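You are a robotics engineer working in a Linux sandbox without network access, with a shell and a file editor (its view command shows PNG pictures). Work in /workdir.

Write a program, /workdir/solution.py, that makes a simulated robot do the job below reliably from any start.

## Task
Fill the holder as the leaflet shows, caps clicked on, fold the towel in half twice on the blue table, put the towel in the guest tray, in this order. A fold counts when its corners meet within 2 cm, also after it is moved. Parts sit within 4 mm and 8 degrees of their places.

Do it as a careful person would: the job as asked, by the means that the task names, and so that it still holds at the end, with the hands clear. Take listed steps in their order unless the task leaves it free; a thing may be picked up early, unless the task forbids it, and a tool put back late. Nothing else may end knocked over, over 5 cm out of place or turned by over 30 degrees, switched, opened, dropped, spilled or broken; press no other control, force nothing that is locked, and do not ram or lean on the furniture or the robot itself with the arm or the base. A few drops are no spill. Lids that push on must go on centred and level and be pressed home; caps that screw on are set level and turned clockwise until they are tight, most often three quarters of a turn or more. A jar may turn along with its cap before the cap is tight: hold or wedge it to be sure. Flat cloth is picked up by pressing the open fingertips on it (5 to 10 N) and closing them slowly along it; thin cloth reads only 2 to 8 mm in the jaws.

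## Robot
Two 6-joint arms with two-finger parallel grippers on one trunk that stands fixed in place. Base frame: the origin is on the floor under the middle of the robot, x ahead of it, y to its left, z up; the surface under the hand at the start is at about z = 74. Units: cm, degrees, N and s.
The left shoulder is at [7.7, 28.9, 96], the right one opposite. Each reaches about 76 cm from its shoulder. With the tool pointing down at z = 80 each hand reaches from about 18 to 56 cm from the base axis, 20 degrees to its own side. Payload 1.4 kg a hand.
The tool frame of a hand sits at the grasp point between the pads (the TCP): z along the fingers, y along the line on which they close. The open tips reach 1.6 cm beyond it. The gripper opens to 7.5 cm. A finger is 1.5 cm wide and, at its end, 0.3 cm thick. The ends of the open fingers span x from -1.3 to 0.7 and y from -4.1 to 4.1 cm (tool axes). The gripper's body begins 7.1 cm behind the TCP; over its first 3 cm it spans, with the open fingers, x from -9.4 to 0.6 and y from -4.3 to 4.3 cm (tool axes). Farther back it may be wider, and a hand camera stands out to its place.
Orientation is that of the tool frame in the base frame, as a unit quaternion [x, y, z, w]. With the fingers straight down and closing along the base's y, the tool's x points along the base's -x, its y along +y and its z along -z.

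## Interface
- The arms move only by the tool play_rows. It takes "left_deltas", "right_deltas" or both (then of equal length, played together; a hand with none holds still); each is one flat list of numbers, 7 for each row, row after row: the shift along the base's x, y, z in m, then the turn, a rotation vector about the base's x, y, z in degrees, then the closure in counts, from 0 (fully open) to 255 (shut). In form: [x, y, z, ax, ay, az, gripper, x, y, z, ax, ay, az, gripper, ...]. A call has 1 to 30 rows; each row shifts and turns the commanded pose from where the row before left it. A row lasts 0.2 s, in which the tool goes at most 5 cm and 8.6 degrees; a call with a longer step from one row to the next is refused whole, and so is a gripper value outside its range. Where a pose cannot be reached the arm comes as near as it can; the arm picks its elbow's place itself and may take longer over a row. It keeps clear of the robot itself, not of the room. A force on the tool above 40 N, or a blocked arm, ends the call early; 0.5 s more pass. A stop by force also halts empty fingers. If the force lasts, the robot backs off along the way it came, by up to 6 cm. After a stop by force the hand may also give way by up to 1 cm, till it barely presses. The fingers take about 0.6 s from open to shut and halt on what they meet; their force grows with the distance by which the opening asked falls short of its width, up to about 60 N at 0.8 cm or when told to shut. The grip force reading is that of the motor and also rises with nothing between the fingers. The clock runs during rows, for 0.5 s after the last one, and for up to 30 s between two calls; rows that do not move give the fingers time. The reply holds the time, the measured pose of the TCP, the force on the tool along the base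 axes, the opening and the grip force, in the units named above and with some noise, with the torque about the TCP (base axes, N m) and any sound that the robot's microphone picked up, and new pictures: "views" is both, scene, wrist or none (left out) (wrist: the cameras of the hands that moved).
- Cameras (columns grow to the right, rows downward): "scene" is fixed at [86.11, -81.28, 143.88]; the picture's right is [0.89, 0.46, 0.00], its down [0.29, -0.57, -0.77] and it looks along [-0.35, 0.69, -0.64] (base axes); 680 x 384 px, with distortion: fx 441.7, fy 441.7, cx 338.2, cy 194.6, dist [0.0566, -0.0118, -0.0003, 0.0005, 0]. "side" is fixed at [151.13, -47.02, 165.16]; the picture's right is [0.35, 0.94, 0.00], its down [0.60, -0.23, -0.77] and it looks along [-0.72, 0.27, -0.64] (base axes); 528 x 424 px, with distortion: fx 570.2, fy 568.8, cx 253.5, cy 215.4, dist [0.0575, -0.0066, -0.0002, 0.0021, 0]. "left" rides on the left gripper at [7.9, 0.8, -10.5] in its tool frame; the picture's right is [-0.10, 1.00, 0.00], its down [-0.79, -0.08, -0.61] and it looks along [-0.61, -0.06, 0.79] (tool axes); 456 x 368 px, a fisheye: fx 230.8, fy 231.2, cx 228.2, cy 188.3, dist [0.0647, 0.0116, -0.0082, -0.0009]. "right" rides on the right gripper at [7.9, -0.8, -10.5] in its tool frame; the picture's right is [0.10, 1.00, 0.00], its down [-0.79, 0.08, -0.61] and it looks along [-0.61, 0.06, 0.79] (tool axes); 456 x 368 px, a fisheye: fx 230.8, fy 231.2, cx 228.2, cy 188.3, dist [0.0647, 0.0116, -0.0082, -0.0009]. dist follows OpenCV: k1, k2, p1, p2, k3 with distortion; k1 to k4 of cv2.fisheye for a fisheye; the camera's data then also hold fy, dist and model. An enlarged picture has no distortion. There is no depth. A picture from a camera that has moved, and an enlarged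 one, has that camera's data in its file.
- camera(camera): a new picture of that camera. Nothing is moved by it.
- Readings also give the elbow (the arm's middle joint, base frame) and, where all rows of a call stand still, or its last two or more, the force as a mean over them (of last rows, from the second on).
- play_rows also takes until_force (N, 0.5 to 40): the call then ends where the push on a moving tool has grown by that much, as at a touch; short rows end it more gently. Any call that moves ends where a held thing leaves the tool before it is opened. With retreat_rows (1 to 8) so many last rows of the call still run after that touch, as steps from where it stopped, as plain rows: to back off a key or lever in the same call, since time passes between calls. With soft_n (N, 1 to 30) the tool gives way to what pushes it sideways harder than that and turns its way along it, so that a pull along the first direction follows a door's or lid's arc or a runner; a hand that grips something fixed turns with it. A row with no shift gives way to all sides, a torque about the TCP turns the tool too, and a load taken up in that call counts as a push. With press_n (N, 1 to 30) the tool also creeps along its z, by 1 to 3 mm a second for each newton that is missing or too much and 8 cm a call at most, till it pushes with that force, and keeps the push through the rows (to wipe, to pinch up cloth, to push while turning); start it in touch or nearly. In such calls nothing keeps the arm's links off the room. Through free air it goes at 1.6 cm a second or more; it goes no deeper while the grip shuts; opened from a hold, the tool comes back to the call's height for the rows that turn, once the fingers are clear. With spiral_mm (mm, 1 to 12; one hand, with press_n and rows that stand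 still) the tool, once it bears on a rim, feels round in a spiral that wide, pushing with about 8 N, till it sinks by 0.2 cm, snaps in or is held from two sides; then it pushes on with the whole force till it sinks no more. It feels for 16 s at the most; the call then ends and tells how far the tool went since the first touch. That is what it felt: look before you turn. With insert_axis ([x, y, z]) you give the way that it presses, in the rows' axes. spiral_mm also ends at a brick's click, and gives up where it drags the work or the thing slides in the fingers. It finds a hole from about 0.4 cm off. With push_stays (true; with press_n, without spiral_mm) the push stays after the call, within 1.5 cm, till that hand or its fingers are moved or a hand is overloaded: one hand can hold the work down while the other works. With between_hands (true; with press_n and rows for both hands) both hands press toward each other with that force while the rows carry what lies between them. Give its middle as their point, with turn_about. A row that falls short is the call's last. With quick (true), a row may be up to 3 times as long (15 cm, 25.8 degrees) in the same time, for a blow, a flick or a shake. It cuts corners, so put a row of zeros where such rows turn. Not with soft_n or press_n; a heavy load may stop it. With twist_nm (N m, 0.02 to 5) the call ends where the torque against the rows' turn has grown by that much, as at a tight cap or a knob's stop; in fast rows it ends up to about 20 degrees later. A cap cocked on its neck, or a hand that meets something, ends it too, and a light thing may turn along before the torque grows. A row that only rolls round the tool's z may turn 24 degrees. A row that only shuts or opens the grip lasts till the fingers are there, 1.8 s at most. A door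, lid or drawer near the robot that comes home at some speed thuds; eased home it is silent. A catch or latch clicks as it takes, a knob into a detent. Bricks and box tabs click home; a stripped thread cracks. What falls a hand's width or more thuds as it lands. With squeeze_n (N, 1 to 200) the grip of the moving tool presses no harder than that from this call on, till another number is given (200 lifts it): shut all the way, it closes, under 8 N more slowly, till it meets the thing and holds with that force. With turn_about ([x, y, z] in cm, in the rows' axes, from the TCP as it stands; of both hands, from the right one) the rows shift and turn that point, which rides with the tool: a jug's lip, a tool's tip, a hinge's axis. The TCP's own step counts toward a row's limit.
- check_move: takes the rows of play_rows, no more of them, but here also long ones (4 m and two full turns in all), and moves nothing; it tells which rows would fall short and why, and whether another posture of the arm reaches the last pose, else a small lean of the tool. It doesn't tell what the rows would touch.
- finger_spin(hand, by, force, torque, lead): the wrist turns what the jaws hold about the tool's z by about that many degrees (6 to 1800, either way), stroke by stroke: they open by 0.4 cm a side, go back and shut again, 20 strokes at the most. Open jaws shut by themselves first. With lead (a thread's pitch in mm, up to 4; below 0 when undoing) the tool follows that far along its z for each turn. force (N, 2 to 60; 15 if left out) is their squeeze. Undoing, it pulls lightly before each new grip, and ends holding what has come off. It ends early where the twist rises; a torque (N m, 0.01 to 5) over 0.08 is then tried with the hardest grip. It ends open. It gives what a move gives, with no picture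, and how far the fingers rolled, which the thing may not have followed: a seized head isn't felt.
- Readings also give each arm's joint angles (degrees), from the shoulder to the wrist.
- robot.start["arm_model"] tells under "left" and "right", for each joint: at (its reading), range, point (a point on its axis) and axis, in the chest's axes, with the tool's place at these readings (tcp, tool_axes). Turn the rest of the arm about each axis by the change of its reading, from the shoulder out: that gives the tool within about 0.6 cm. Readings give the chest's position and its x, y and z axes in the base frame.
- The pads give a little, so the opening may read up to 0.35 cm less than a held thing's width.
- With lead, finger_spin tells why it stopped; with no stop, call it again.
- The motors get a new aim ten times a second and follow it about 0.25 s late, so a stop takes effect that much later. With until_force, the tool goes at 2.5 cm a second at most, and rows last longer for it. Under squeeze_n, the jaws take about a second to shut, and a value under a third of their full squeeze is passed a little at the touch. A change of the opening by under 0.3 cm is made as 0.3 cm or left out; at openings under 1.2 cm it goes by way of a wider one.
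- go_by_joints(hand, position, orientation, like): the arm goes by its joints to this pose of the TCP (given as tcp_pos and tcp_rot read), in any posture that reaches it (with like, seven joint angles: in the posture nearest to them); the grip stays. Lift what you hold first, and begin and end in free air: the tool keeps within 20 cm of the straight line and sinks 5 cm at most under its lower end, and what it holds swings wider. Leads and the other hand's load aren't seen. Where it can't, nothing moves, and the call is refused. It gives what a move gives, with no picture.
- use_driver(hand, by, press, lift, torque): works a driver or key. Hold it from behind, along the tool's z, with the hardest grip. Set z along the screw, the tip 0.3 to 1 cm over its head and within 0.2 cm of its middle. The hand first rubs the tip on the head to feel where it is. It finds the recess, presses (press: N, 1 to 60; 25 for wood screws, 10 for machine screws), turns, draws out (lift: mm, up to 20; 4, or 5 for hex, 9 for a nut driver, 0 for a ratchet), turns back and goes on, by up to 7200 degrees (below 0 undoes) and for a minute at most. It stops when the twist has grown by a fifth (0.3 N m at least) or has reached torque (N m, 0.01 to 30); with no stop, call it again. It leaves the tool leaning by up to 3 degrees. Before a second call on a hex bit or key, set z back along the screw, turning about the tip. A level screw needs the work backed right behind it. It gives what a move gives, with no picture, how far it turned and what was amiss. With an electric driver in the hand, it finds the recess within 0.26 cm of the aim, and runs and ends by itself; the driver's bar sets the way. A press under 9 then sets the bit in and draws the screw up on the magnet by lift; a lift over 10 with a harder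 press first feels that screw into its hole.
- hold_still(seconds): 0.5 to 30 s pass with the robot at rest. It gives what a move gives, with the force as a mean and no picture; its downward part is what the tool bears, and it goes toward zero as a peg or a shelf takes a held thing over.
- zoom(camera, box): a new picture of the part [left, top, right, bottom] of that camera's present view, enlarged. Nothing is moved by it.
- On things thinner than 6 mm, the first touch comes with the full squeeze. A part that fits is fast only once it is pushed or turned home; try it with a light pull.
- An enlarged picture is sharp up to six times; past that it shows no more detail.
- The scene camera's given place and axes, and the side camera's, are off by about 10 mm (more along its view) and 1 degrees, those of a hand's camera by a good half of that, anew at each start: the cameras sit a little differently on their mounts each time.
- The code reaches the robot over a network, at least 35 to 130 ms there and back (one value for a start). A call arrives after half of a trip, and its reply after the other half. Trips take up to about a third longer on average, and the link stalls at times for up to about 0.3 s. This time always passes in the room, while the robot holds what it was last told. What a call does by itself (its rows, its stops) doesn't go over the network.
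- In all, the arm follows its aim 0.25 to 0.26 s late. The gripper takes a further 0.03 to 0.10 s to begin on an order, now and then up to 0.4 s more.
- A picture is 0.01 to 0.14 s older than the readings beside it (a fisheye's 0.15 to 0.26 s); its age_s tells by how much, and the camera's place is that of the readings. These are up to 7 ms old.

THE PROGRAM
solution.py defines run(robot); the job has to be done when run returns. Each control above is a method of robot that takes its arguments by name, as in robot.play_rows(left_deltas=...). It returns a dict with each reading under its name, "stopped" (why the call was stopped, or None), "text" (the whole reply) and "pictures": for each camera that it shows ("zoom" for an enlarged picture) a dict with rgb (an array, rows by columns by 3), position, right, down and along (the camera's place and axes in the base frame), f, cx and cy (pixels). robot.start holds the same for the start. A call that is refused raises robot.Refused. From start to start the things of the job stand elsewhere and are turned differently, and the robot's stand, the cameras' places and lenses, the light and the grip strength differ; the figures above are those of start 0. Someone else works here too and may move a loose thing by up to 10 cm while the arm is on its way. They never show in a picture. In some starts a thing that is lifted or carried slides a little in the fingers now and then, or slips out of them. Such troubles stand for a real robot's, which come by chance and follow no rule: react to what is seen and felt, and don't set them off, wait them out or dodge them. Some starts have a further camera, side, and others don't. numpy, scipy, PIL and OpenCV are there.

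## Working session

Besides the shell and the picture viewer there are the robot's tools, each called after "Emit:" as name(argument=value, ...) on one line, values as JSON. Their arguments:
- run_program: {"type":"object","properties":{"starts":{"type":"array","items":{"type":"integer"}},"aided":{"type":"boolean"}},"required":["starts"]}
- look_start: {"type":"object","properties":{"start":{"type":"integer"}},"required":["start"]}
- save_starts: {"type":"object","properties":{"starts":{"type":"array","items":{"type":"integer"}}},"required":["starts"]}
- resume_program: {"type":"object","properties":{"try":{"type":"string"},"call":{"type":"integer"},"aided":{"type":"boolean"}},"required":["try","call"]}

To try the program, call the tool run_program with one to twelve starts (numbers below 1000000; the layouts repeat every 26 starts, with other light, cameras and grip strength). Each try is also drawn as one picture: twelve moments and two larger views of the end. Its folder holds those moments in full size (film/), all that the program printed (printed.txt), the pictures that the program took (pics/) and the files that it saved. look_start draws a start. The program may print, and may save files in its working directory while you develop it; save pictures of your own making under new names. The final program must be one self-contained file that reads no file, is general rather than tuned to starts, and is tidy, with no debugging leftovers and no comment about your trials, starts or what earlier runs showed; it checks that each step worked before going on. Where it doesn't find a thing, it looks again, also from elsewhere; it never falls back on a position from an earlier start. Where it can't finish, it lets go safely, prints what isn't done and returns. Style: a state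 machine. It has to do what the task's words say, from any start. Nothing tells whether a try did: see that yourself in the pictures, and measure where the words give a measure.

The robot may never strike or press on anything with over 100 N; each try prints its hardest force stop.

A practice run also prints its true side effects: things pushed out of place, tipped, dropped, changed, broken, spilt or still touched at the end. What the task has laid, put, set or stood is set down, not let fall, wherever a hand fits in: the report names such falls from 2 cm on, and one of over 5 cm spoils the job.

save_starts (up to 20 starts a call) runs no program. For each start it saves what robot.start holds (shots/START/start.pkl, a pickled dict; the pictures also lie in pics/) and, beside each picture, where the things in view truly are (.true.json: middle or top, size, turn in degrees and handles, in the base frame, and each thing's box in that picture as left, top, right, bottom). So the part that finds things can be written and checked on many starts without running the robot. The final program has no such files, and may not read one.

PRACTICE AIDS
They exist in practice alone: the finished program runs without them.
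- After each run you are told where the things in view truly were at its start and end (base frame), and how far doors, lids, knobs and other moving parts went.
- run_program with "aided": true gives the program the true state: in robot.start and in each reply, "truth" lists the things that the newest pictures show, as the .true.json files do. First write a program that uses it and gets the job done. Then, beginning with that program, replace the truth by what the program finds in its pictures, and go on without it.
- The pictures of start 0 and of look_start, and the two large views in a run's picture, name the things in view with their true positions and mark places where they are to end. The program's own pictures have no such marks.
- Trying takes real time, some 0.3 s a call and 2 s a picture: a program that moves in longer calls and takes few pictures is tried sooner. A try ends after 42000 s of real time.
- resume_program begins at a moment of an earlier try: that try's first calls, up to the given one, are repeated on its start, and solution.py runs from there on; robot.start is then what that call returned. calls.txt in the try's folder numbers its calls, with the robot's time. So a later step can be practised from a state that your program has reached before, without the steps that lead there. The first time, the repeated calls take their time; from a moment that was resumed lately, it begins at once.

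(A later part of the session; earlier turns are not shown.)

```bash
cd /workdir && ls && wc -l src/*.py && df -h . | tail -1
```

```text
FILM
__pycache__
base.py
build.py
cal1.py
cal2.py
cal_obs.pkl
colstat.py
core.py
cs.py
cy.py
dev.py
e1.py
ed.py
f1.py
f2.py
ft.py
ft2.py
go1
hdr.py
lay.py
lg
lk.py
log.txt
lw
map.py
mj.py
mjall
mk.py
mock.py
mock2.py
mont.py
ms.py
mv.py
old.txt
old_g_towel.py
p1.py
p10.py
p11.py
p12.py
p13.py
p2.py
p3.py
p4.py
p5.py
p6.py
p7.py
p8.py
p9.py
pf.py
pics
q1.py
q10.py
q11.py
q12.py
q13.py
q14.py
q15.py
q16.py
q17.py
q18.py
q19.py
q2.py
q20.py
q21.py
q22.py
q23.py
q3.py
q4.py
q5.py
q6.py
q7.py
q8.py
q9.py
r1.py
r2.py
r3.py
r3all
r4.py
resume.txt
rp.py
runs
s1.py
s10.py
s11.py
s12.py
s13.py
s14.py
s15.py
s16.py
s17.py
s18.py
s19.py
s2.py
s20.py
s21.py
s22.py
s23.py
s24.py
s3.py
s4.py
s5.py
s6.py
s7.py
s8.py
s9.py
see.py
sh1
shots
solution.py
src
src_016
src_058
src_061
src_062
src_063
st.py
start0
surveys.txt
t1.py
t2.py
tb.py
tb2.py
tb3.py
tl
tr.py
tw.py
v
variants.txt
vw.py
wh.py
x1.py
x2.py
x3.py
x_fold1.py
x_transfer.py
xh.py
xv.py
   198 src/a_geometry.py
   421 src/b_vision.py
   172 src/c_calibration.py
   466 src/d_scene.py
   315 src/e_arm.py
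   332 src/f_holder.py
   196 src/g_towel.py
   357 src/h_strokes.py
   289 src/i_folding.py
   317 src/j_job.py
  3063 total
/dev/vda        252G   26G   56G  32% /
```

```bash
cd /workdir && cat src/j_job.py
```

```text
# ---------------------------------------------------------------------------------------------
# The state machine
# ---------------------------------------------------------------------------------------------

MOST_UNFOLDINGS = 50
MOST_TRIES = 4


class Job:
    def __init__(self, robot):
        self.link = Link(robot)
        self.scene, self.arms = unknown_scene(self.link)
        self.way = self.missing = None
        self.troubles = self.searches = self.picks = self.folds = self.refolds = self.tries = 0
        self.towel = self.tips = self.top = self.ends = self.open_side = self.laid_at = None
        self.spread_site = self.fold_site = self.lane = None
        self.unfoldings, self.let_go_at = [], []
        self.surveyed = self.shifted = False
        self.chance = np.random.default_rng(0)

    def survey(self):
        """Maps the table with all cameras and calibrates the arms on it."""
        scene, arms = self.scene, self.arms = unknown_scene(self.link)
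        views = []
        for camera in self.link.fixed_cameras:
            views.append(scene.view(camera, self.link.picture(camera)))
            scene.observe(views[-1])
        views += [arm.look() for arm in arms]
        for ahead in grid([45], [0, 25, -25], [TABLE_Z]):
            views += look_with_either(arms, ahead, 0.3) if scene.holder_mark is None else []
        if scene.holder_mark is None:
            raise Trouble('the holder is not to be seen')
        scene.find_fixtures(views)
        for arm in arms[::-1]:
            arm.other.park()
            holder = place(scene.holder)
            things = np.mean([scene.foot(thing) for thing in scene.things if thing.support > 0.45] or [holder], 0)
            targets = [things, holder] if arm.hand == 'left' else [holder, carry(scene.holder, [20, -12, 0])]
            views += filter(None, (look_at(arm, target) for target in (targets + [(things + holder) / 2]) * 2))
        scene.find_fixtures(views)
        if scene.table is None or scene.tray is None or len(scene.last_known) > 2:
            raise Trouble('the pictures give no clear map of the table')
        self.surveyed = True
        return 'choose'

    def target(self, kind):
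        """Where a thing of this kind goes next, and the bottle that a cap would go on."""
        if kind != CAP:
            return self.scene.hole(kind), None
        bottle = next(bottle for bottle in map(self.scene.seated, BOTTLES[3::-1]) if not bottle.capped)
        return self.scene.foot(bottle) + CAP_SEAT * UP, bottle

    def choose(self):
        """Bottles first, then caps; the far end of the holder before the near one."""
        scene = self.scene
        wanted = [kind for kind in BOTTLES[::-1] if not scene.seated(kind)]
        if not wanted and all(scene.seated(kind).capped for kind in BOTTLES[:4]):
            return 'inspect'
        self.missing = next((kind for kind in wanted or [CAP] if not scene.loose(kind)), None)
        if self.missing is not None:
            return 'search'
        ways = [plan_carry(self.arms, thing, *self.target(kind)) for kind in wanted or [CAP] for thing in scene.loose(kind)]
        ways = [way for way in ways if way]
        if not ways:
            raise Trouble('there is no way to grip the things that are left')
        self.way = min(ways, key=lambda way: way.cost - 6 * way.thing.kind + 5 * way.thing.failures)
        return 'pick' if self.picks < 60 else 'give_up'

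    def search(self):
        self.searches += 1
        target = self.scene.place_to_search(self.missing)
        if (target is None or self.searches > 10) and self.missing == CAP and not self.shifted:
            return 'shift_towel'
        if target is None or self.searches > 50:
            return 'give_up'
        look_with_either(self.arms, target, 0.3)
        return 'choose'

    def pick(self):
        self.picks += 1
        self.way.thing.failures += 1
        pick_up(self.way)
        return 'put'

    def put(self):
        if not self.way.final:
            set_down(self.way)
        elif self.way.thing.kind == CAP:
            press_cap(self.way, self.target(CAP)[1])
        else:
            seat_bottle(self.way)
        return 'choose'

    def recover(self):
        """After trouble: find out what the hands still hold, get clear of the work and look."""
        self.lay_towel_down()
        self.unfoldings.append('setback')
        for arm in self.arms:
            if arm.load and arm.gap < width_of(arm.load.kind) - 0.9:
                self.scene.lose(arm.load, load_foot(arm))
                arm.load = None
            if arm.load and self.way.snapped:
                self.target(CAP)[1].capped = True
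                let_go(arm)
            arm.rise()
            if arm.load:
                return 'replan'
        return 'survey' if not self.surveyed else 'choose' if self.scene.sought else 'view_towel'

    def lay_towel_down(self):
        """A towel that is left hanging might slide off the table, so one hand lays it out as after a shake."""
        holding = [arm for arm in self.arms if holds_cloth(arm)]
        hangs = self.lane is not None and any(nip_of(arm)[2] > TABLE_Z + 14 for arm in holding)
        course = plan_rescue(holding, self.lane) if hangs else None
        if course:
            course.arm.other.grip(4.2, 3)
            course.arm.other.park()
            sweep({course.arm: course.poses()})
            release([course.arm])
            self.laid_at, self.tries = self.lane.mean(0), MOST_TRIES
        elif holding:
            put_down(holding)

    def replan(self):
        """The hand still holds its load: it tries once more, then sets the thing down to grip it anew."""
        way, arm = self.way, self.way.arm
        check_load(arm)
        target, bottle = self.target(arm.load.kind)
        held = {(arm, way.slant): (0, way.pick)}
        again = cheapest_carry(way.thing, held, target, grasp_options([arm], arm.load.kind, target, 1.0, [bottle]), True)
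        if again is None or way.setbacks:
            again = relay([arm], way.thing, held) or relay([arm], way.thing, held, None, 90) or again
        if again is None:
            raise Trouble(f'there is no place for the {NAMES[arm.load.kind]}')
        self.way, again.setbacks = again, way.setbacks + 1
        return 'put'

    def look_at_towel(self):
        scene = self.scene
        around = self.towel.middle if self.towel else scene.heap.mean(0) if len(scene.heap) else spot_towel(self.arms)
        around, self.laid_at = at_height(around, TABLE_Z) if self.laid_at is None else self.laid_at, None
        self.towel = survey_towel(self.arms, around, 2 ** self.folds)
        return self.towel

    def best_tips(self):
        """The towel's tips, those first that are most like corners; chance keeps a vain try from repeating."""
        return sorted(self.tips, key=lambda tip: self.chance.normal(0, 0.1) + 0.5 * self.just_held(tip)
                      - tip.likeness - norm(tip.point - self.towel.middle) / 25)

    def just_held(self, tip):
        return any(norm((tip.point - nip)[:2]) < 8 for nip in self.let_go_at)

    @property
    def stuck(self):
        """Whether the last two tries have both ended in a setback."""
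        return self.unfoldings[-3:].count('setback') > 1

    def shift_towel(self):
        """A cap that is nowhere to be seen may lie under the towel."""
        scene, towel = self.scene, self.look_at_towel()
        self.tips = towel.tips()
        lanes = carry(sites(scene, 28, 16)[0], [(8, 9, 0), (8, -9, 0)])
        lanes = lanes[np.argsort(abs(norm(lanes.mean(1) - towel.middle) - 30) + abs(scene.inset(lanes) - 19).max(1))[:3]]
        course = plan_shake(self.arms, self.best_tips(), lanes)
        if course is None:
            raise Trouble('no tip of the towel is within reach')
        shake_out(course, towel)
        self.shifted, self.laid_at = True, lanes[0].mean(0)
        scene.find_heap(self.look_at_towel().views + fixed_views(self.link, scene))
        scene.search_anew(CAP, towel.middle)
        return 'choose'

    def inspect(self):
        """Looks whether the holder is filled as it should be; from then on only the towel and the tray matter."""
        scene = self.scene
        views = [view for kind in (ORANGE, PINK) for view in look_with_either(self.arms, scene.hole(kind) + 4 * UP, 0.5)]
        for bottle in map(scene.seated, BOTTLES):
            if scene.absent(views, bottle):
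                scene.lose(bottle, scene.foot(bottle))
                return 'choose'
        scene.things, scene.sought = [thing for thing in scene.things if thing.seated], ()
        self.troubles, self.unfoldings = 0, []
        look_at_tray(self.arms)
        return 'view_towel'

    def view_towel(self):
        """Judges from the towel's outline how far the folding has got. An untidy towel is opened and folded again."""
        towel = self.look_at_towel()
        if self.scene.tray_moved(towel.views) or self.fold_site is None:
            self.spread_site, self.fold_site = spreading_site(self.arms), folding_site(self.arms)
            self.lane = shaking_lane(self.scene, *self.spread_site)
        self.tips, self.top = towel.tips(), None
        if self.folds:
            near_side, depth, length, least_depth = towel.box(self.open_side)
            self.ends = Corner.pair(near_side, length)[::self.fold_site[1]]
            in_tray = self.scene.within_tray(towel.points).min() > -2
            leeway = 1.5 + in_tray + 0.3 * self.refolds
            neat = least_depth > SHORT / 2 - 0.8 * leeway and depth < SHORT / 2 + 0.4 * self.folds + leeway and self.tries < MOST_TRIES
            if neat and self.folds == 2 and abs(length - LONG / 2 - 0.5) < leeway:
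                return 'finish' if in_tray else 'stow'
            if neat and abs(length - LONG - 1) < leeway:
                self.folds = 1
                return 'fold_across'
            self.refolds += 1
            self.top = LAYER * np.clip(round(LONG * SHORT / towel.area), 2, 4) + TRAY_FLOOR * in_tray
        self.folds = self.tries = 0
        if len(self.unfoldings) >= MOST_UNFOLDINGS:
            return 'give_up'
        return 'shake_out' if self.top else 'fold_lengthwise'

    def shake_out(self):
        """A towel that is folded, or that has stayed doubled through an earlier shake, is taken by its top layer."""
        top = self.top or 2 * LAYER * (self.unfoldings.count('shake') % 2)
        tips = self.best_tips()
        course = plan_shake(self.arms, tips, [self.lane], top) or plan_shake(self.arms, tips, halves(self.lane), top)
        if course is None and self.unfoldings[-3:] == ['setback'] * 3:
            return 'give_up'
        if course is None:
            raise Trouble('no tip of the towel is within reach')
        self.unfoldings.append('shake')
        self.let_go_at = [place(course.poses()[0])]
        shake_out(course, self.towel)
        self.laid_at, self.let_go_at = self.lane.mean(0), []
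        return 'view_towel'

    def spread_out(self):
        """Lifts the towel by two tips that lie far apart; those that hung lowest the last time are the surest."""
        site, depth = self.spread_site
        least = 0.1 if self.unfoldings[-1:] == ['shake'] else 0.65
        pairs = [pair for pair in combinations(self.tips, 2) if norm(pair[0].point - pair[1].point) > SHORT + 3
                 and self.towel.promise(*pair) > (2 if all(map(self.just_held, pair)) else least)]
        uphill = site[:3, 0] * 0.03 * (self.unfoldings[-1:] != ['shake'])
        pairs.sort(key=lambda pair: (pair[0].point + pair[1].point) @ uphill - self.towel.promise(*pair) + self.chance.normal(0, 0.05))
        plans = (plan_spread(self.arms, pair, site) for pair in pairs)
        courses = next(filter(None, plans), None) if 'shake' in self.unfoldings[-5:] and not self.stuck else None
        if courses is None:
            return 'shake_out'
        self.unfoldings.append('spread')
        self.let_go_at = [place(course.poses()[0]) for course in courses]
        spread_out(courses, self.towel, site, depth)
        self.let_go_at = [nip_of(arm) for arm in self.arms]
        self.laid_at = carry(site, [depth / 2, 0, 0])
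        return 'view_towel'

    def fold_lengthwise(self):
        site, flap_side = self.fold_site
        worth_trying = self.towel.area > 0.45 * LONG * SHORT and self.unfoldings[-3:] != ['fold'] * 3 and not self.stuck
        least = 0.85 - 0.01 * len(self.unfoldings)
        plan = plan_fold(self.arms, self.towel, self.best_tips(), site, least) if worth_trying else None
        if plan is None:
            return 'spread_out'
        self.unfoldings.append('fold')
        edge = fold_lengthwise(*plan, site, flap_side, least + 0.1)
        if edge is None:
            lay_out(plan[0], *self.spread_site)
            self.let_go_at = [nip_of(arm) for arm in self.arms]
            self.laid_at = carry(self.spread_site[0], [SHORT / 2, 0, 0])
        else:
            self.folds, self.open_side, self.laid_at = 1, azimuth(edge[:3, 0]), carry(edge, [SHORT / 4, 0, 0])
        return 'view_towel'

    def fold_across(self):
        self.tries += 1
        fold_across(self.arms, *self.ends)
        self.tries = 0
        self.folds, self.laid_at = 2, carry(self.ends[1].pose, [SHORT / 4, -self.ends[1].side * LONG / 4, 0])
        return 'view_towel'

    def stow(self):
        corner = self.ends[1]
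        self.tries += 1
        look_at_tray(self.arms)
        arm, stance = take_stack(self.arms, corner)
        self.open_side = lay_stack(arm, corner.side, stance)
        self.tries, self.laid_at = 0, place(self.scene.tray) + 0.8 * UP
        return 'view_towel'

    def finish(self):
        self.withdraw()
        print('Done: the holder is filled and the folded towel lies in the tray.')

    def give_up(self):
        self.withdraw()
        for kind in BOTTLES:
            bottle = self.scene.seated(kind)
            if bottle is None:
                print(f'Not done: the {NAMES[kind]} is not in the holder.')
            if kind != PURPLE and not (bottle and bottle.capped):
                print(f'Not done: the {NAMES[kind]} has no cap on.')
        print(f'Not done: the towel does not lie folded in the tray; {self.folds} of its 2 folds are made.')

    def withdraw(self):
        """Sets down what the hands still hold and takes them away from the work."""
        for arm in self.arms:
            try:
                if arm.load or holds_cloth(arm):
                    put_down([arm])
                arm.park()
            except Trouble as trouble:
                print(f'The {arm.hand} arm stays where it is: {trouble}.')

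    STATES = ('survey', 'choose', 'search', 'pick', 'put', 'recover', 'replan', 'shift_towel', 'inspect', 'view_towel',
              'shake_out', 'spread_out', 'fold_lengthwise', 'fold_across', 'stow', 'finish', 'give_up')

    def work(self, state):
        """Runs the states, each of which names the next one."""
        while state in self.STATES:
            try:
                state = getattr(self, state)()
            except Trouble as trouble:
                print(f'Setback in {state}: {trouble}.')
                self.troubles += 1
                state = 'recover' if self.troubles < (10 if self.scene.sought else 25) else 'give_up'


def run(robot):
    Job(robot).work('survey')
```

```bash
cd /workdir && cat src/h_strokes.py
```

```text
# ---------------------------------------------------------------------------------------------
# Planning the ways of the towel
# ---------------------------------------------------------------------------------------------

NIP = np.array([0.2, 0.0, 1.6])
TILTS = np.arange(-25, 76, 7.5)
SWIVELS_ON_CLOTH = np.arange(-60, 61, 20)
LEANS = np.array([-20, -10, 0, 12, 24, 36, 48])
# Degrees by which the hand's stance may stray: while the cloth lies, bends, hangs from both hands and from one.
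FIRM, EASY, FREE, LOOSE = 5, 20, 35, 60
SHAKING_HEIGHTS = (48, 43, 38)
DEAR = 10


class EdgeGrip:
    """A pinch across an edge: one fingertip bears on the cloth, the other sweeps the hem up against it."""

    def __init__(self, layers, along, opening, lean, press=5.0, clear=1.0, floor=-0.3, rows=8):
        self.layers, self.along, self.opening, self.press, self.clear = layers, along, opening, press, clear
        self.hem, self.gaps = opening - clear, np.linspace(opening, min(1 + 0.3 * layers, 1.6), rows)
        leans = np.minimum(np.degrees(np.arcsin(0.43 * layers / (self.gaps + 0.3))), lean)
        self.lean = leans[-1]
        self.outer_finger = stroke(along, self.gaps - self.hem, floor, leans, 0)
        self.start = np.array([[min(3.5, along + 2), -1, 10, leans[0], EASY], [along, -self.hem, 0, self.lean, FIRM]])


def stroke(along, outward, height, lean, give):
    """A way for the fingertips in the axes of a corner."""
    return np.stack(np.broadcast_arrays(along, outward, height, lean, give), -1).astype(float)


def first_fold_strokes(grip):
    """Peeling the towel up, laying its lower half away from the robot, and bringing the upper half back.

    The lower edge must meet the table on a shallow slope, or it would roll under.
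    """
    angles, radius = np.radians([90, 70, 55, 35, 20, 0]), 12.25 - grip.hem
    peel = stroke(0, -grip.hem - np.array([1, 4]), [6, 14], grip.lean, 10)
    lay = stroke(0, [4, 3, -0.5, -4, -6.5, -10.4, -13.5, -14.5], [27, 25.2, 24, 23, 22, 18.5, 15.5, 12.5], grip.lean, 10)
    arc = stroke(0, radius * np.cos(angles) - 12.25, 1.7 + 0.9 * radius * np.sin(angles), grip.lean, [10] * 5 + [FIRM])
    return np.r_[grip.start, peel], np.r_[lay, arc]


def second_fold_stroke(grip):
    """The pinch, an arc to the strip's other end, and the way out from under the hem."""
    angles, radius = np.radians(np.arange(18, 181, 18)), LONG / 2 - grip.hem - 1.05
    shares = (1 - np.cos(angles)) / 2
    arc = stroke(grip.along, -grip.hem - 2 * radius * shares, 2.8 * shares + 0.8 * radius * np.sin(angles),
                 np.linspace(grip.lean, 5, 10), [EASY] * 9 + [15])
    return np.r_[grip.start, arc, arc[-1:] + (0, -2.5, 3.5, 0, 0)]


def carry_strokes(grip):
    """Lifting the stack by its corners, and laying it down with the crease first."""
    sunk = np.array([-4, 0, 1.5, 3.5, 6, 10, 14, 17.7])
    ahead = 0.85 * sunk.clip(0) + 4 * (1 - np.exp(-(sunk + 1).clip(0) / 4))
    aside = np.interp(sunk, (2, 17.7), (1.6 * (6.7 - grip.along), 0))
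    lift = stroke(grip.along + aside[0] * np.array([0, 0.1, 0.3, 0.6]), -grip.hem - np.array([1, 4, 9, 13]), [5, 11, 17, 23],
                  grip.lean, [10, 15, EASY, EASY])
    lay = stroke(grip.along + aside, ahead - ahead[-1] - 3.2, 19 - sunk, np.linspace(35, grip.lean, 8), [EASY] + [8] * 6 + [FIRM])
    return np.r_[grip.start, lift], lay


SHEET_GRIP = EdgeGrip(1, 2.0, 4.2, 15)
HEM_GRIP = EdgeGrip(1, 0, 3.5, 15)
STRIP_GRIP = EdgeGrip(2, 6.5, 5.0, 22)
STACK_GRIP = EdgeGrip(4, 5.0, 7.0, 26, press=7.0, rows=15)
# With both fingertips lightly on the cloth, only its top layer comes along.
TOP_GRIP = EdgeGrip(0, 2.0, 3.2, 0, press=2.0, clear=-1.5, floor=-0.8)
PEEL, FIRST_FOLD = first_fold_strokes(HEM_GRIP)
SECOND_FOLD = second_fold_stroke(STRIP_GRIP)
LIFT_STACK, LAY_STACK = carry_strokes(STACK_GRIP)


def effort(arm, poses, opening):
    """How awkward poses are for an arm: without end where they are out of reach or something is in the way."""
    angles, slack = arm.reach(poses)
    cost, near = np.full(slack.shape, np.inf), slack > 1
    centres, radii = arm.balls(angles[near], opening)
    over_table = np.where(radii > 1.3, centres[..., 2] - TABLE_Z - 1.5, 9)
    room = (np.minimum(arm.scene.gap(centres, hollow=True), over_table) - radii) * np.where(radii < 0.7, 2.5, 1)
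    room = np.minimum(room.min(-1), arm.body_room(angles[near], opening))
    cost[near] = np.where(room > 0.3, 8 / np.minimum(slack[near], 16) + 1 / np.clip(room, 0.3, 3), np.inf)
    return cost


class Course:
    """An arm's way through frames for its fingertips, priced for each stance (tilt) of the hand.

    At each frame the hand may tilt and swivel from that stance by about the degrees given, and lean more or less.
    """

    def __init__(self, arm, frames, give, opening, swivels=(0,), leans=(0,)):
        stances, choices = grid([0], TILTS), grid(swivels, TILTS, leans)
        holds = turn(0, -choices[:, 2]) @ tool_pose(0 * UP, *choices[:, :2].T) @ shift(-NIP)
        self.options = frames[..., None, :, :] @ holds
        straying = (norm(stances[:, None] - choices[:, :2]) / np.reshape(give, (-1, 1, 1))) ** 2
        leaning = (choices[:, 2] / np.where(place(frames)[..., 2:] > TABLE_Z + 1, 30, 3)) ** 2
        cost = (effort(arm, self.options, opening) + leaning)[..., None, :] + straying
        self.picks, cost = cost.argmin(-1), cost.min(-1)
        self.costs = cost.mean(-2) + 0.3 * cost.max(-2) + abs(TILTS - 10) / 40
        self.arm, self.cost = arm, self.costs.min(-1)

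    @classmethod
    def along(cls, arm, opening, *parts, **freedom):
        """The course for strokes, each given with its corner."""
        frames = np.concatenate([corner.frames(rows) for corner, rows in parts], -3)
        return cls(arm, frames, np.concatenate([rows[:, 4] for _, rows in parts]), opening, **freedom)

    def poses(self, stance=None):
        stance = self.costs.argmin() if stance is None else stance
        if np.isinf(self.costs[stance]):
            raise Trouble(f'the {self.arm.hand} arm has no way with the towel')
        return self.options[np.arange(len(self.options)), self.picks[:, stance]]


def hem_course(arm, facing, *parts, leans=LEANS):
    """The course of a hand that holds the long edge beside a corner; each stroke is given with its corner."""
    course = Course.along(arm, HEM_GRIP.opening, *[(corner.hem(facing), rows) for corner, rows in parts], leans=facing * leans)
    course.facing = facing
    return course


def hanging_course(arm, facing, frames, give=FREE, pinches=np.empty((0, 4, 4)), opening=3.0):
    """A course on which the towel hangs from a hand that faces left (1), right (-1) or about ahead (0)."""
    freedom = dict(leans=facing * LEANS) if facing else dict(swivels=SWIVELS_ON_CLOTH)
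    gives = [FIRM, 10, EASY][:len(pinches)] + [EASY if facing else give] * len(frames)
    course = Course(arm, np.r_[pinches, frames @ turn(2, 90 * facing) @ turn(0, -12 * facing)], gives, opening, **freedom)
    course.facing = facing
    return course


def cheapest(courses):
    return min(courses, key=lambda course: course.cost)


def apart(courses):
    """The least distance between the two arms along their courses."""
    (left, left_radii), (right, right_radii) = (course.arm.balls(course.arm.reach(course.poses())[0], 3.5) for course in courses)
    return (norm(left[:, :, None] - right[:, None]) - left_radii[:, None] - right_radii).min()


def feasible(courses, dearest=DEAR):
    return all(course.cost < dearest for course in courses) and apart(courses) > 2


def room_round(scene, frames, length, depth):
    cloth = carry(frames, grid(np.linspace(0, depth, 6), np.linspace(-0.5, 0.5, 13) * length, [1]))
    return np.minimum(scene.gap(cloth), scene.inset(cloth) - 1.5).min(-1)


def sites(scene, length, depth):
    """Free rectangles on the table, as the middles of their near sides, and the room round them."""
    along, inset, yaw = grid(np.arange(-33, 25, 3), np.arange(4, 17, 1.5), [-16, -8, 0, 8, 16]).T
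    along = along + carry(inverse(scene.table), place(scene.holder))[0]
    frames = scene.table @ shift(np.c_[along, inset, 0 * yaw]) @ turn(2, 90 + yaw)
    room = room_round(scene, frames, length, depth)
    return frames[room > 1.5], room[room > 1.5]


class Berth:
    """An arm's ways of laying a stack in the tray: with its corners at either end, and a little askew if need be."""

    def __init__(self, arm, side):
        end, skew, aside, along = grid([0, 180], np.arange(-24, 25, 8), np.arange(-2.4, 2.5, 1.2), [-1.5, 0, 1.5]).T
        frames = (arm.scene.tray @ turn(2, end) @ shift(np.c_[aside, along, 0 * end]) @ turn(2, skew)
                  @ shift([-SHORT / 4 - 0.7, side * LONG / 4, 0]))
        sideways = abs(skew) / 6 + abs(aside)
        for allowed in (1.4, 2.8, 4.1):
            fits = sideways < allowed
            self.courses = [Course.along(arm, 4, (Corner(frame, side), LAY_STACK), leans=side * LEANS) for frame in frames[fits]]
            costs = np.array([course.costs for course in self.courses]) + (0.6 * sideways ** 2 + abs(along) / 3)[fits, None]
            if costs.min() < DEAR or norm(place(arm.scene.tray) - arm.linkage.base) > 85:
                break
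        self.picks, self.costs = costs.argmin(0), costs.min(0)

    def poses(self, stance):
        return self.courses[self.picks[stance]].poses(stance)


def swing_to(arm, goal):
    """The way to a pose on which the hanging stack keeps off the bottles: the arm draws in or rises if need be."""
    shares, ways = np.linspace(0, 1, 13)[1:, None], []
    for delay, inward, lift in grid([1, 3], [0, 6, 12], [0, 4, 8]):
        angles = arm.angles + (arm.reach(goal)[0] - arm.angles) * shares ** (1, delay, delay, delay, 1, 1)
        poses = arm.drift @ arm.calibration.true_links(arm.hand, angles)[:, 6]
        poses = shift((lift * UP - inward * level(arm.heading_to(place(poses)))) * np.sin(np.pi * shares)) @ poses
        hem = place(poses @ shift(NIP))[:, None] + np.r_[4.5 * CIRCLE, 9 * CIRCLE] - (LONG / 2 + 1) * UP
        room = box_gap(arm.scene.holder, (-13, -1.7, -20), (13, 1.7, CEILING - TABLE_Z), hem).min(1)
        ways.append((effort(arm, poses, 1.5).clip(0, 50).max() + (delay + inward + lift) / 12 - room.clip(-9, 2.5).sum(), poses))
    return min(ways, key=lambda way: way[0])[1]


def hem_costs(arms, edges, rows, leans=LEANS[2::2]):
    """What a stroke costs both arms from the ends of each of these long edges."""
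    return sum(np.min([hem_course(arm, facing, (corner, rows), leans=leans).cost for facing in (1, -1)], 0)
               for arm, corner in zip(arms, Corner.pair(edges)))


def folding_site(arms):
    """Where the strip's open side should lie so that all that follows is in reach, and the side of its flap."""
    frames, room = sites(arms[0].scene, LONG + 2, SHORT / 2 + 0.5)
    first = 12 / np.minimum(room, 6) + hem_costs(arms, frames, FIRST_FOLD[[-1]])
    near = first < first.min() + DEAR
    frames, first = frames[near], 12 / np.minimum(room[near], 6) + hem_costs(arms, frames[near], FIRST_FOLD[[0, 7, -1]])
    frames, first = frames[np.isfinite(first)], first[np.isfinite(first)]
    ends, plans = Corner.pair(frames), []
    for flap, end in (ends, ends[::-1]):
        berths = {arm: Berth(arm, end.side).costs for arm in arms}
        carries = [(Course.along(arm, STACK_GRIP.opening, (end, LIFT_STACK[[1, -1]])).costs + berth).min(-1)
                   for arm, berth in berths.items() if np.isfinite(berth).any()]
        cost = first + np.min(carries, 0, initial=np.inf)
        for index in np.argsort(cost)[:min(40, np.isfinite(cost).sum())]:
            flips = (Corner(flap.pose[index] @ shift([(0, 0, 0), (-2, 0, 0)]), flap.side), SECOND_FOLD[1::2])
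            second = np.min([Course.along(arm, STRIP_GRIP.opening, flips).cost for arm in arms], 0).clip(0, (np.inf, DEAR)).mean()
            plans.append((cost[index] + second, index, flap.side))
    cost, index, side = min(plans, default=(np.inf, 0, 0))
    if np.isinf(cost):
        raise Trouble('there is no place to fold the towel')
    return frames[index], side


def spreading_stroke(hang, depth, run_up):
    """Laying a towel that hangs so far from two hands away from the robot; a long run-up keeps its lower edge flat."""
    heights = np.r_[hang + np.array([3, 1.2, -1.6, -4.5]), np.linspace(hang - 8, 2.5, 4)]
    ahead = np.r_[-run_up, 1 - run_up, 5.2 - run_up / 2, 9.3, hang - heights[4:] + (5.3, 5.5, 4.2, 2.5)]
    return stroke(np.minimum(ahead, depth - 2), 0, heights, 0, FREE)


def spreading_site(arms):
    """The place where the towel can be laid out deepest with its near corners easy to pinch, and that depth."""
    scene, (frames, _) = arms[0].scene, sites(arms[0].scene, LONG + 4, 16)
    pinches = sum(hem_costs(arms, frames @ shift(stray), PEEL[:2], LEANS[2:3]) for stray in ((-2, 1, 0), (3, -1, 0))) / 2
    near = pinches < pinches.min() + DEAR
    frames, pinches, plans = frames[near], pinches[near], []
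    for depth in (26, 24, 22, 19, 16):
        room = room_round(scene, frames, LONG + 4, depth)
        for index in np.flatnonzero(room > 1.5):
            plans.append((pinches[index] + 6 / min(room[index], 4) - depth / 2.5, index, depth))
    for _, index, depth in sorted(plans):
        strokes = [corner.frames(spreading_stroke(SHORT - 1.5, depth, 4)) for corner in Corner.pair(frames[index], LONG - 2)]
        if feasible([hanging_course(arm, 0, way) for arm, way in zip(arms, strokes)], DEAR / 2):
            return frames[index], depth
    raise Trouble('there is no place to spread the towel')


def plan_fold(arms, footprint, tips, site, least):
    """Both arms' courses for the first fold and the corners they start from, if a long edge lies flat."""
    for pair in permutations([tip for tip in tips if tip.flat and tip.corner.score > least], 2):
        left, right = corners = [tip.corner for tip in pair]
        in_line = max(left.points_to(right.point), right.points_to(left.point)) < 30
        if left.side > right.side and in_line and footprint.promise(*pair) > 2:
            courses = [cheapest(hem_course(arm, facing, (corner, PEEL), (end, FIRST_FOLD)) for facing in (1, -1))
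                       for arm, corner, end in zip(arms, corners, Corner.pair(site))]
            if feasible(courses):
                return courses, corners
    return None


def course_from(arm, tip, frames, give, other=None, top=None):
    """The easiest course that begins with a pinch at a tip of the towel and goes on through these frames.

    The towel hangs smoothest from a pinch across the edge that leads to the other hand's tip.
    Given the height of the top layer, the hand takes only that.
    """
    def side_for(heading):
        return 1 if wrap(heading - azimuth(frames[0, :3, 0])) > 0 else -1

    def way(grip, nip, outward, price):
        side = side_for(outward)
        return grip, Corner(flat_pose(*nip[:2], outward - 90 * side) @ shift([-grip.along, side * grip.hem, 0]), side), 0, price

    corner = tip.corner
    ways = [way(TOP_GRIP if top else STRIP_GRIP, tip.point - 4 * level(tip.outward), tip.outward + swing, 2 + abs(swing) / 25)
            for swing in (0, -25, 25, -50, 50)]
    if tip.flat and not top:
        ways.append(way(SHEET_GRIP, place(corner.frames(SHEET_GRIP.start)[1]), corner.heading + 90 * corner.side, 1.5))
    if tip.flat and other and corner.points_to(other.point) < 20:
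        ways += [(HEM_GRIP, hem, side_for(hem.heading), -1) for hem in map(corner.hem, (1, -1))]
    courses = []
    for grip, hem, facing, price in ways:
        hem = Corner(raised(hem.pose, top or 0), hem.side)
        pinches = raised(hem.frames(grip.start)[1], np.array([0, 4, 10.5]))
        course = hanging_course(arm, facing, frames, give, pinches, grip.opening + 2)
        fingers = place(hem.frames(stroke(grip.along, np.linspace(-grip.hem, grip.clear, 6), 0, 0, 0)))
        astride_rim = abs(arm.scene.within_tray(fingers)).min() < 1.5
        course.grip, course.hem, course.cost = grip, hem, course.cost + price + DEAR * astride_rim
        courses.append(course)
    return cheapest(courses)


def plan_spread(arms, tips, site):
    """Both arms' courses from a pinch at two tips of the towel to where it hangs over the site."""
    tips = sorted(tips, key=lambda tip: -tip.point @ site[:3, 1])
    middles = raised(between(edge_between(*tips), site @ shift([-1.5, 0, 0]), [0.1, 0.3, 0.55, 0.8, 1]),
                     np.array([17, 23, 27, 29, 29]))
    ends = Corner.pair(middles, norm(tips[0].point - tips[1].point) - 8)
    courses = [course_from(arm, tip, end.pose, FREE, other) for arm, tip, other, end in zip(arms, tips, tips[::-1], ends)]
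    return courses if feasible(courses) else None


def plan_laying(holds, site, depth, span):
    """Courses that lay the hanging towel out: from lower down, less deep, to one side or more steeply if need be.

    The ends of a diagonal are pinched again afterward, so they are kept well off the far things.
    """
    hang = np.clip(LONG * SHORT / (span + 3) - 1.5, 22, 33)
    depth = min(depth, 20) if span > LONG + 1 else depth
    changes = grid([0, 2, 5], [0, 4, 8, 12], [0, 3, -3, 7, -7], [0, 3, 6])
    for lower, shorter, aside, steeper in changes[np.argsort(abs(changes) @ (2, 1, 0.7, 0.6))]:
        way = spreading_stroke(hang - lower, depth - shorter, 7.5 - steeper)
        courses = [hanging_course(hold.arm, hold.facing, end.frames(way))
                   for hold, end in zip(holds, Corner.pair(site @ shift([0, aside, 0]), span))]
        if feasible(courses):
            return courses
    raise Trouble('there is no room to lay the towel out')


def shaking_lane(scene, site, depth):
    """The ends of a free line across the middle of the spreading site."""
    lanes = carry(site @ shift(grid([min(depth, 22) / 2], [0, 3, -3, 6, -6, 9, -9], [0])), [(0, 24, 0), (0, -24, 0)])
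    return lanes[scene.gap(lanes + UP).min(1).clip(0, 6).argmax()]


def halves(lane):
    return np.linspace(*lane, 5)[[[0, 2], [1, 3], [2, 4]]]


def shaking_frames(arm, nip, lanes, height):
    """Ways from a pinch up to where the towel hangs free, and down a slope that lays it out in a lane."""
    shares = np.array([(0.1, 0.1, 0.45), (0.3, 0.3, 0.68), (0.65, 0.65, 0.88), (1, 1, 1)])
    for lane in lanes:
        for start, end in (lane, lane[::-1]):
            points = np.r_[nip + (start + height * UP - nip) * shares, np.linspace(start + height * UP, end + 2 * UP, 7)[1:]]
            yield shift(points) @ turn(2, arm.heading_to(points))


def plan_shake(arms, tips, lanes, top=None):
    """The easiest course that hangs the towel from one of its tips, the first if it can be, and lays it in a lane."""
    for tip in tips:
        for height in SHAKING_HEIGHTS:
            course = cheapest(course_from(arm, tip, frames, LOOSE, top=top) for arm in arms
                              for frames in shaking_frames(arm, tip.point - 3 * level(tip.outward), lanes, height))
            if course.cost < DEAR:
                return course
    return None


def plan_rescue(arms, lane):
    """The easiest course on which one of the hands that still hold the towel lays it in a lane, or in a part of it."""
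    for lanes, height in product(([lane], halves(lane)), SHAKING_HEIGHTS):
        course = cheapest(hanging_course(arm, 0, frames, LOOSE) for arm in arms
                          for frames in shaking_frames(arm, nip_of(arm), lanes, height))
        if course.cost < DEAR:
            return course
    return None
```

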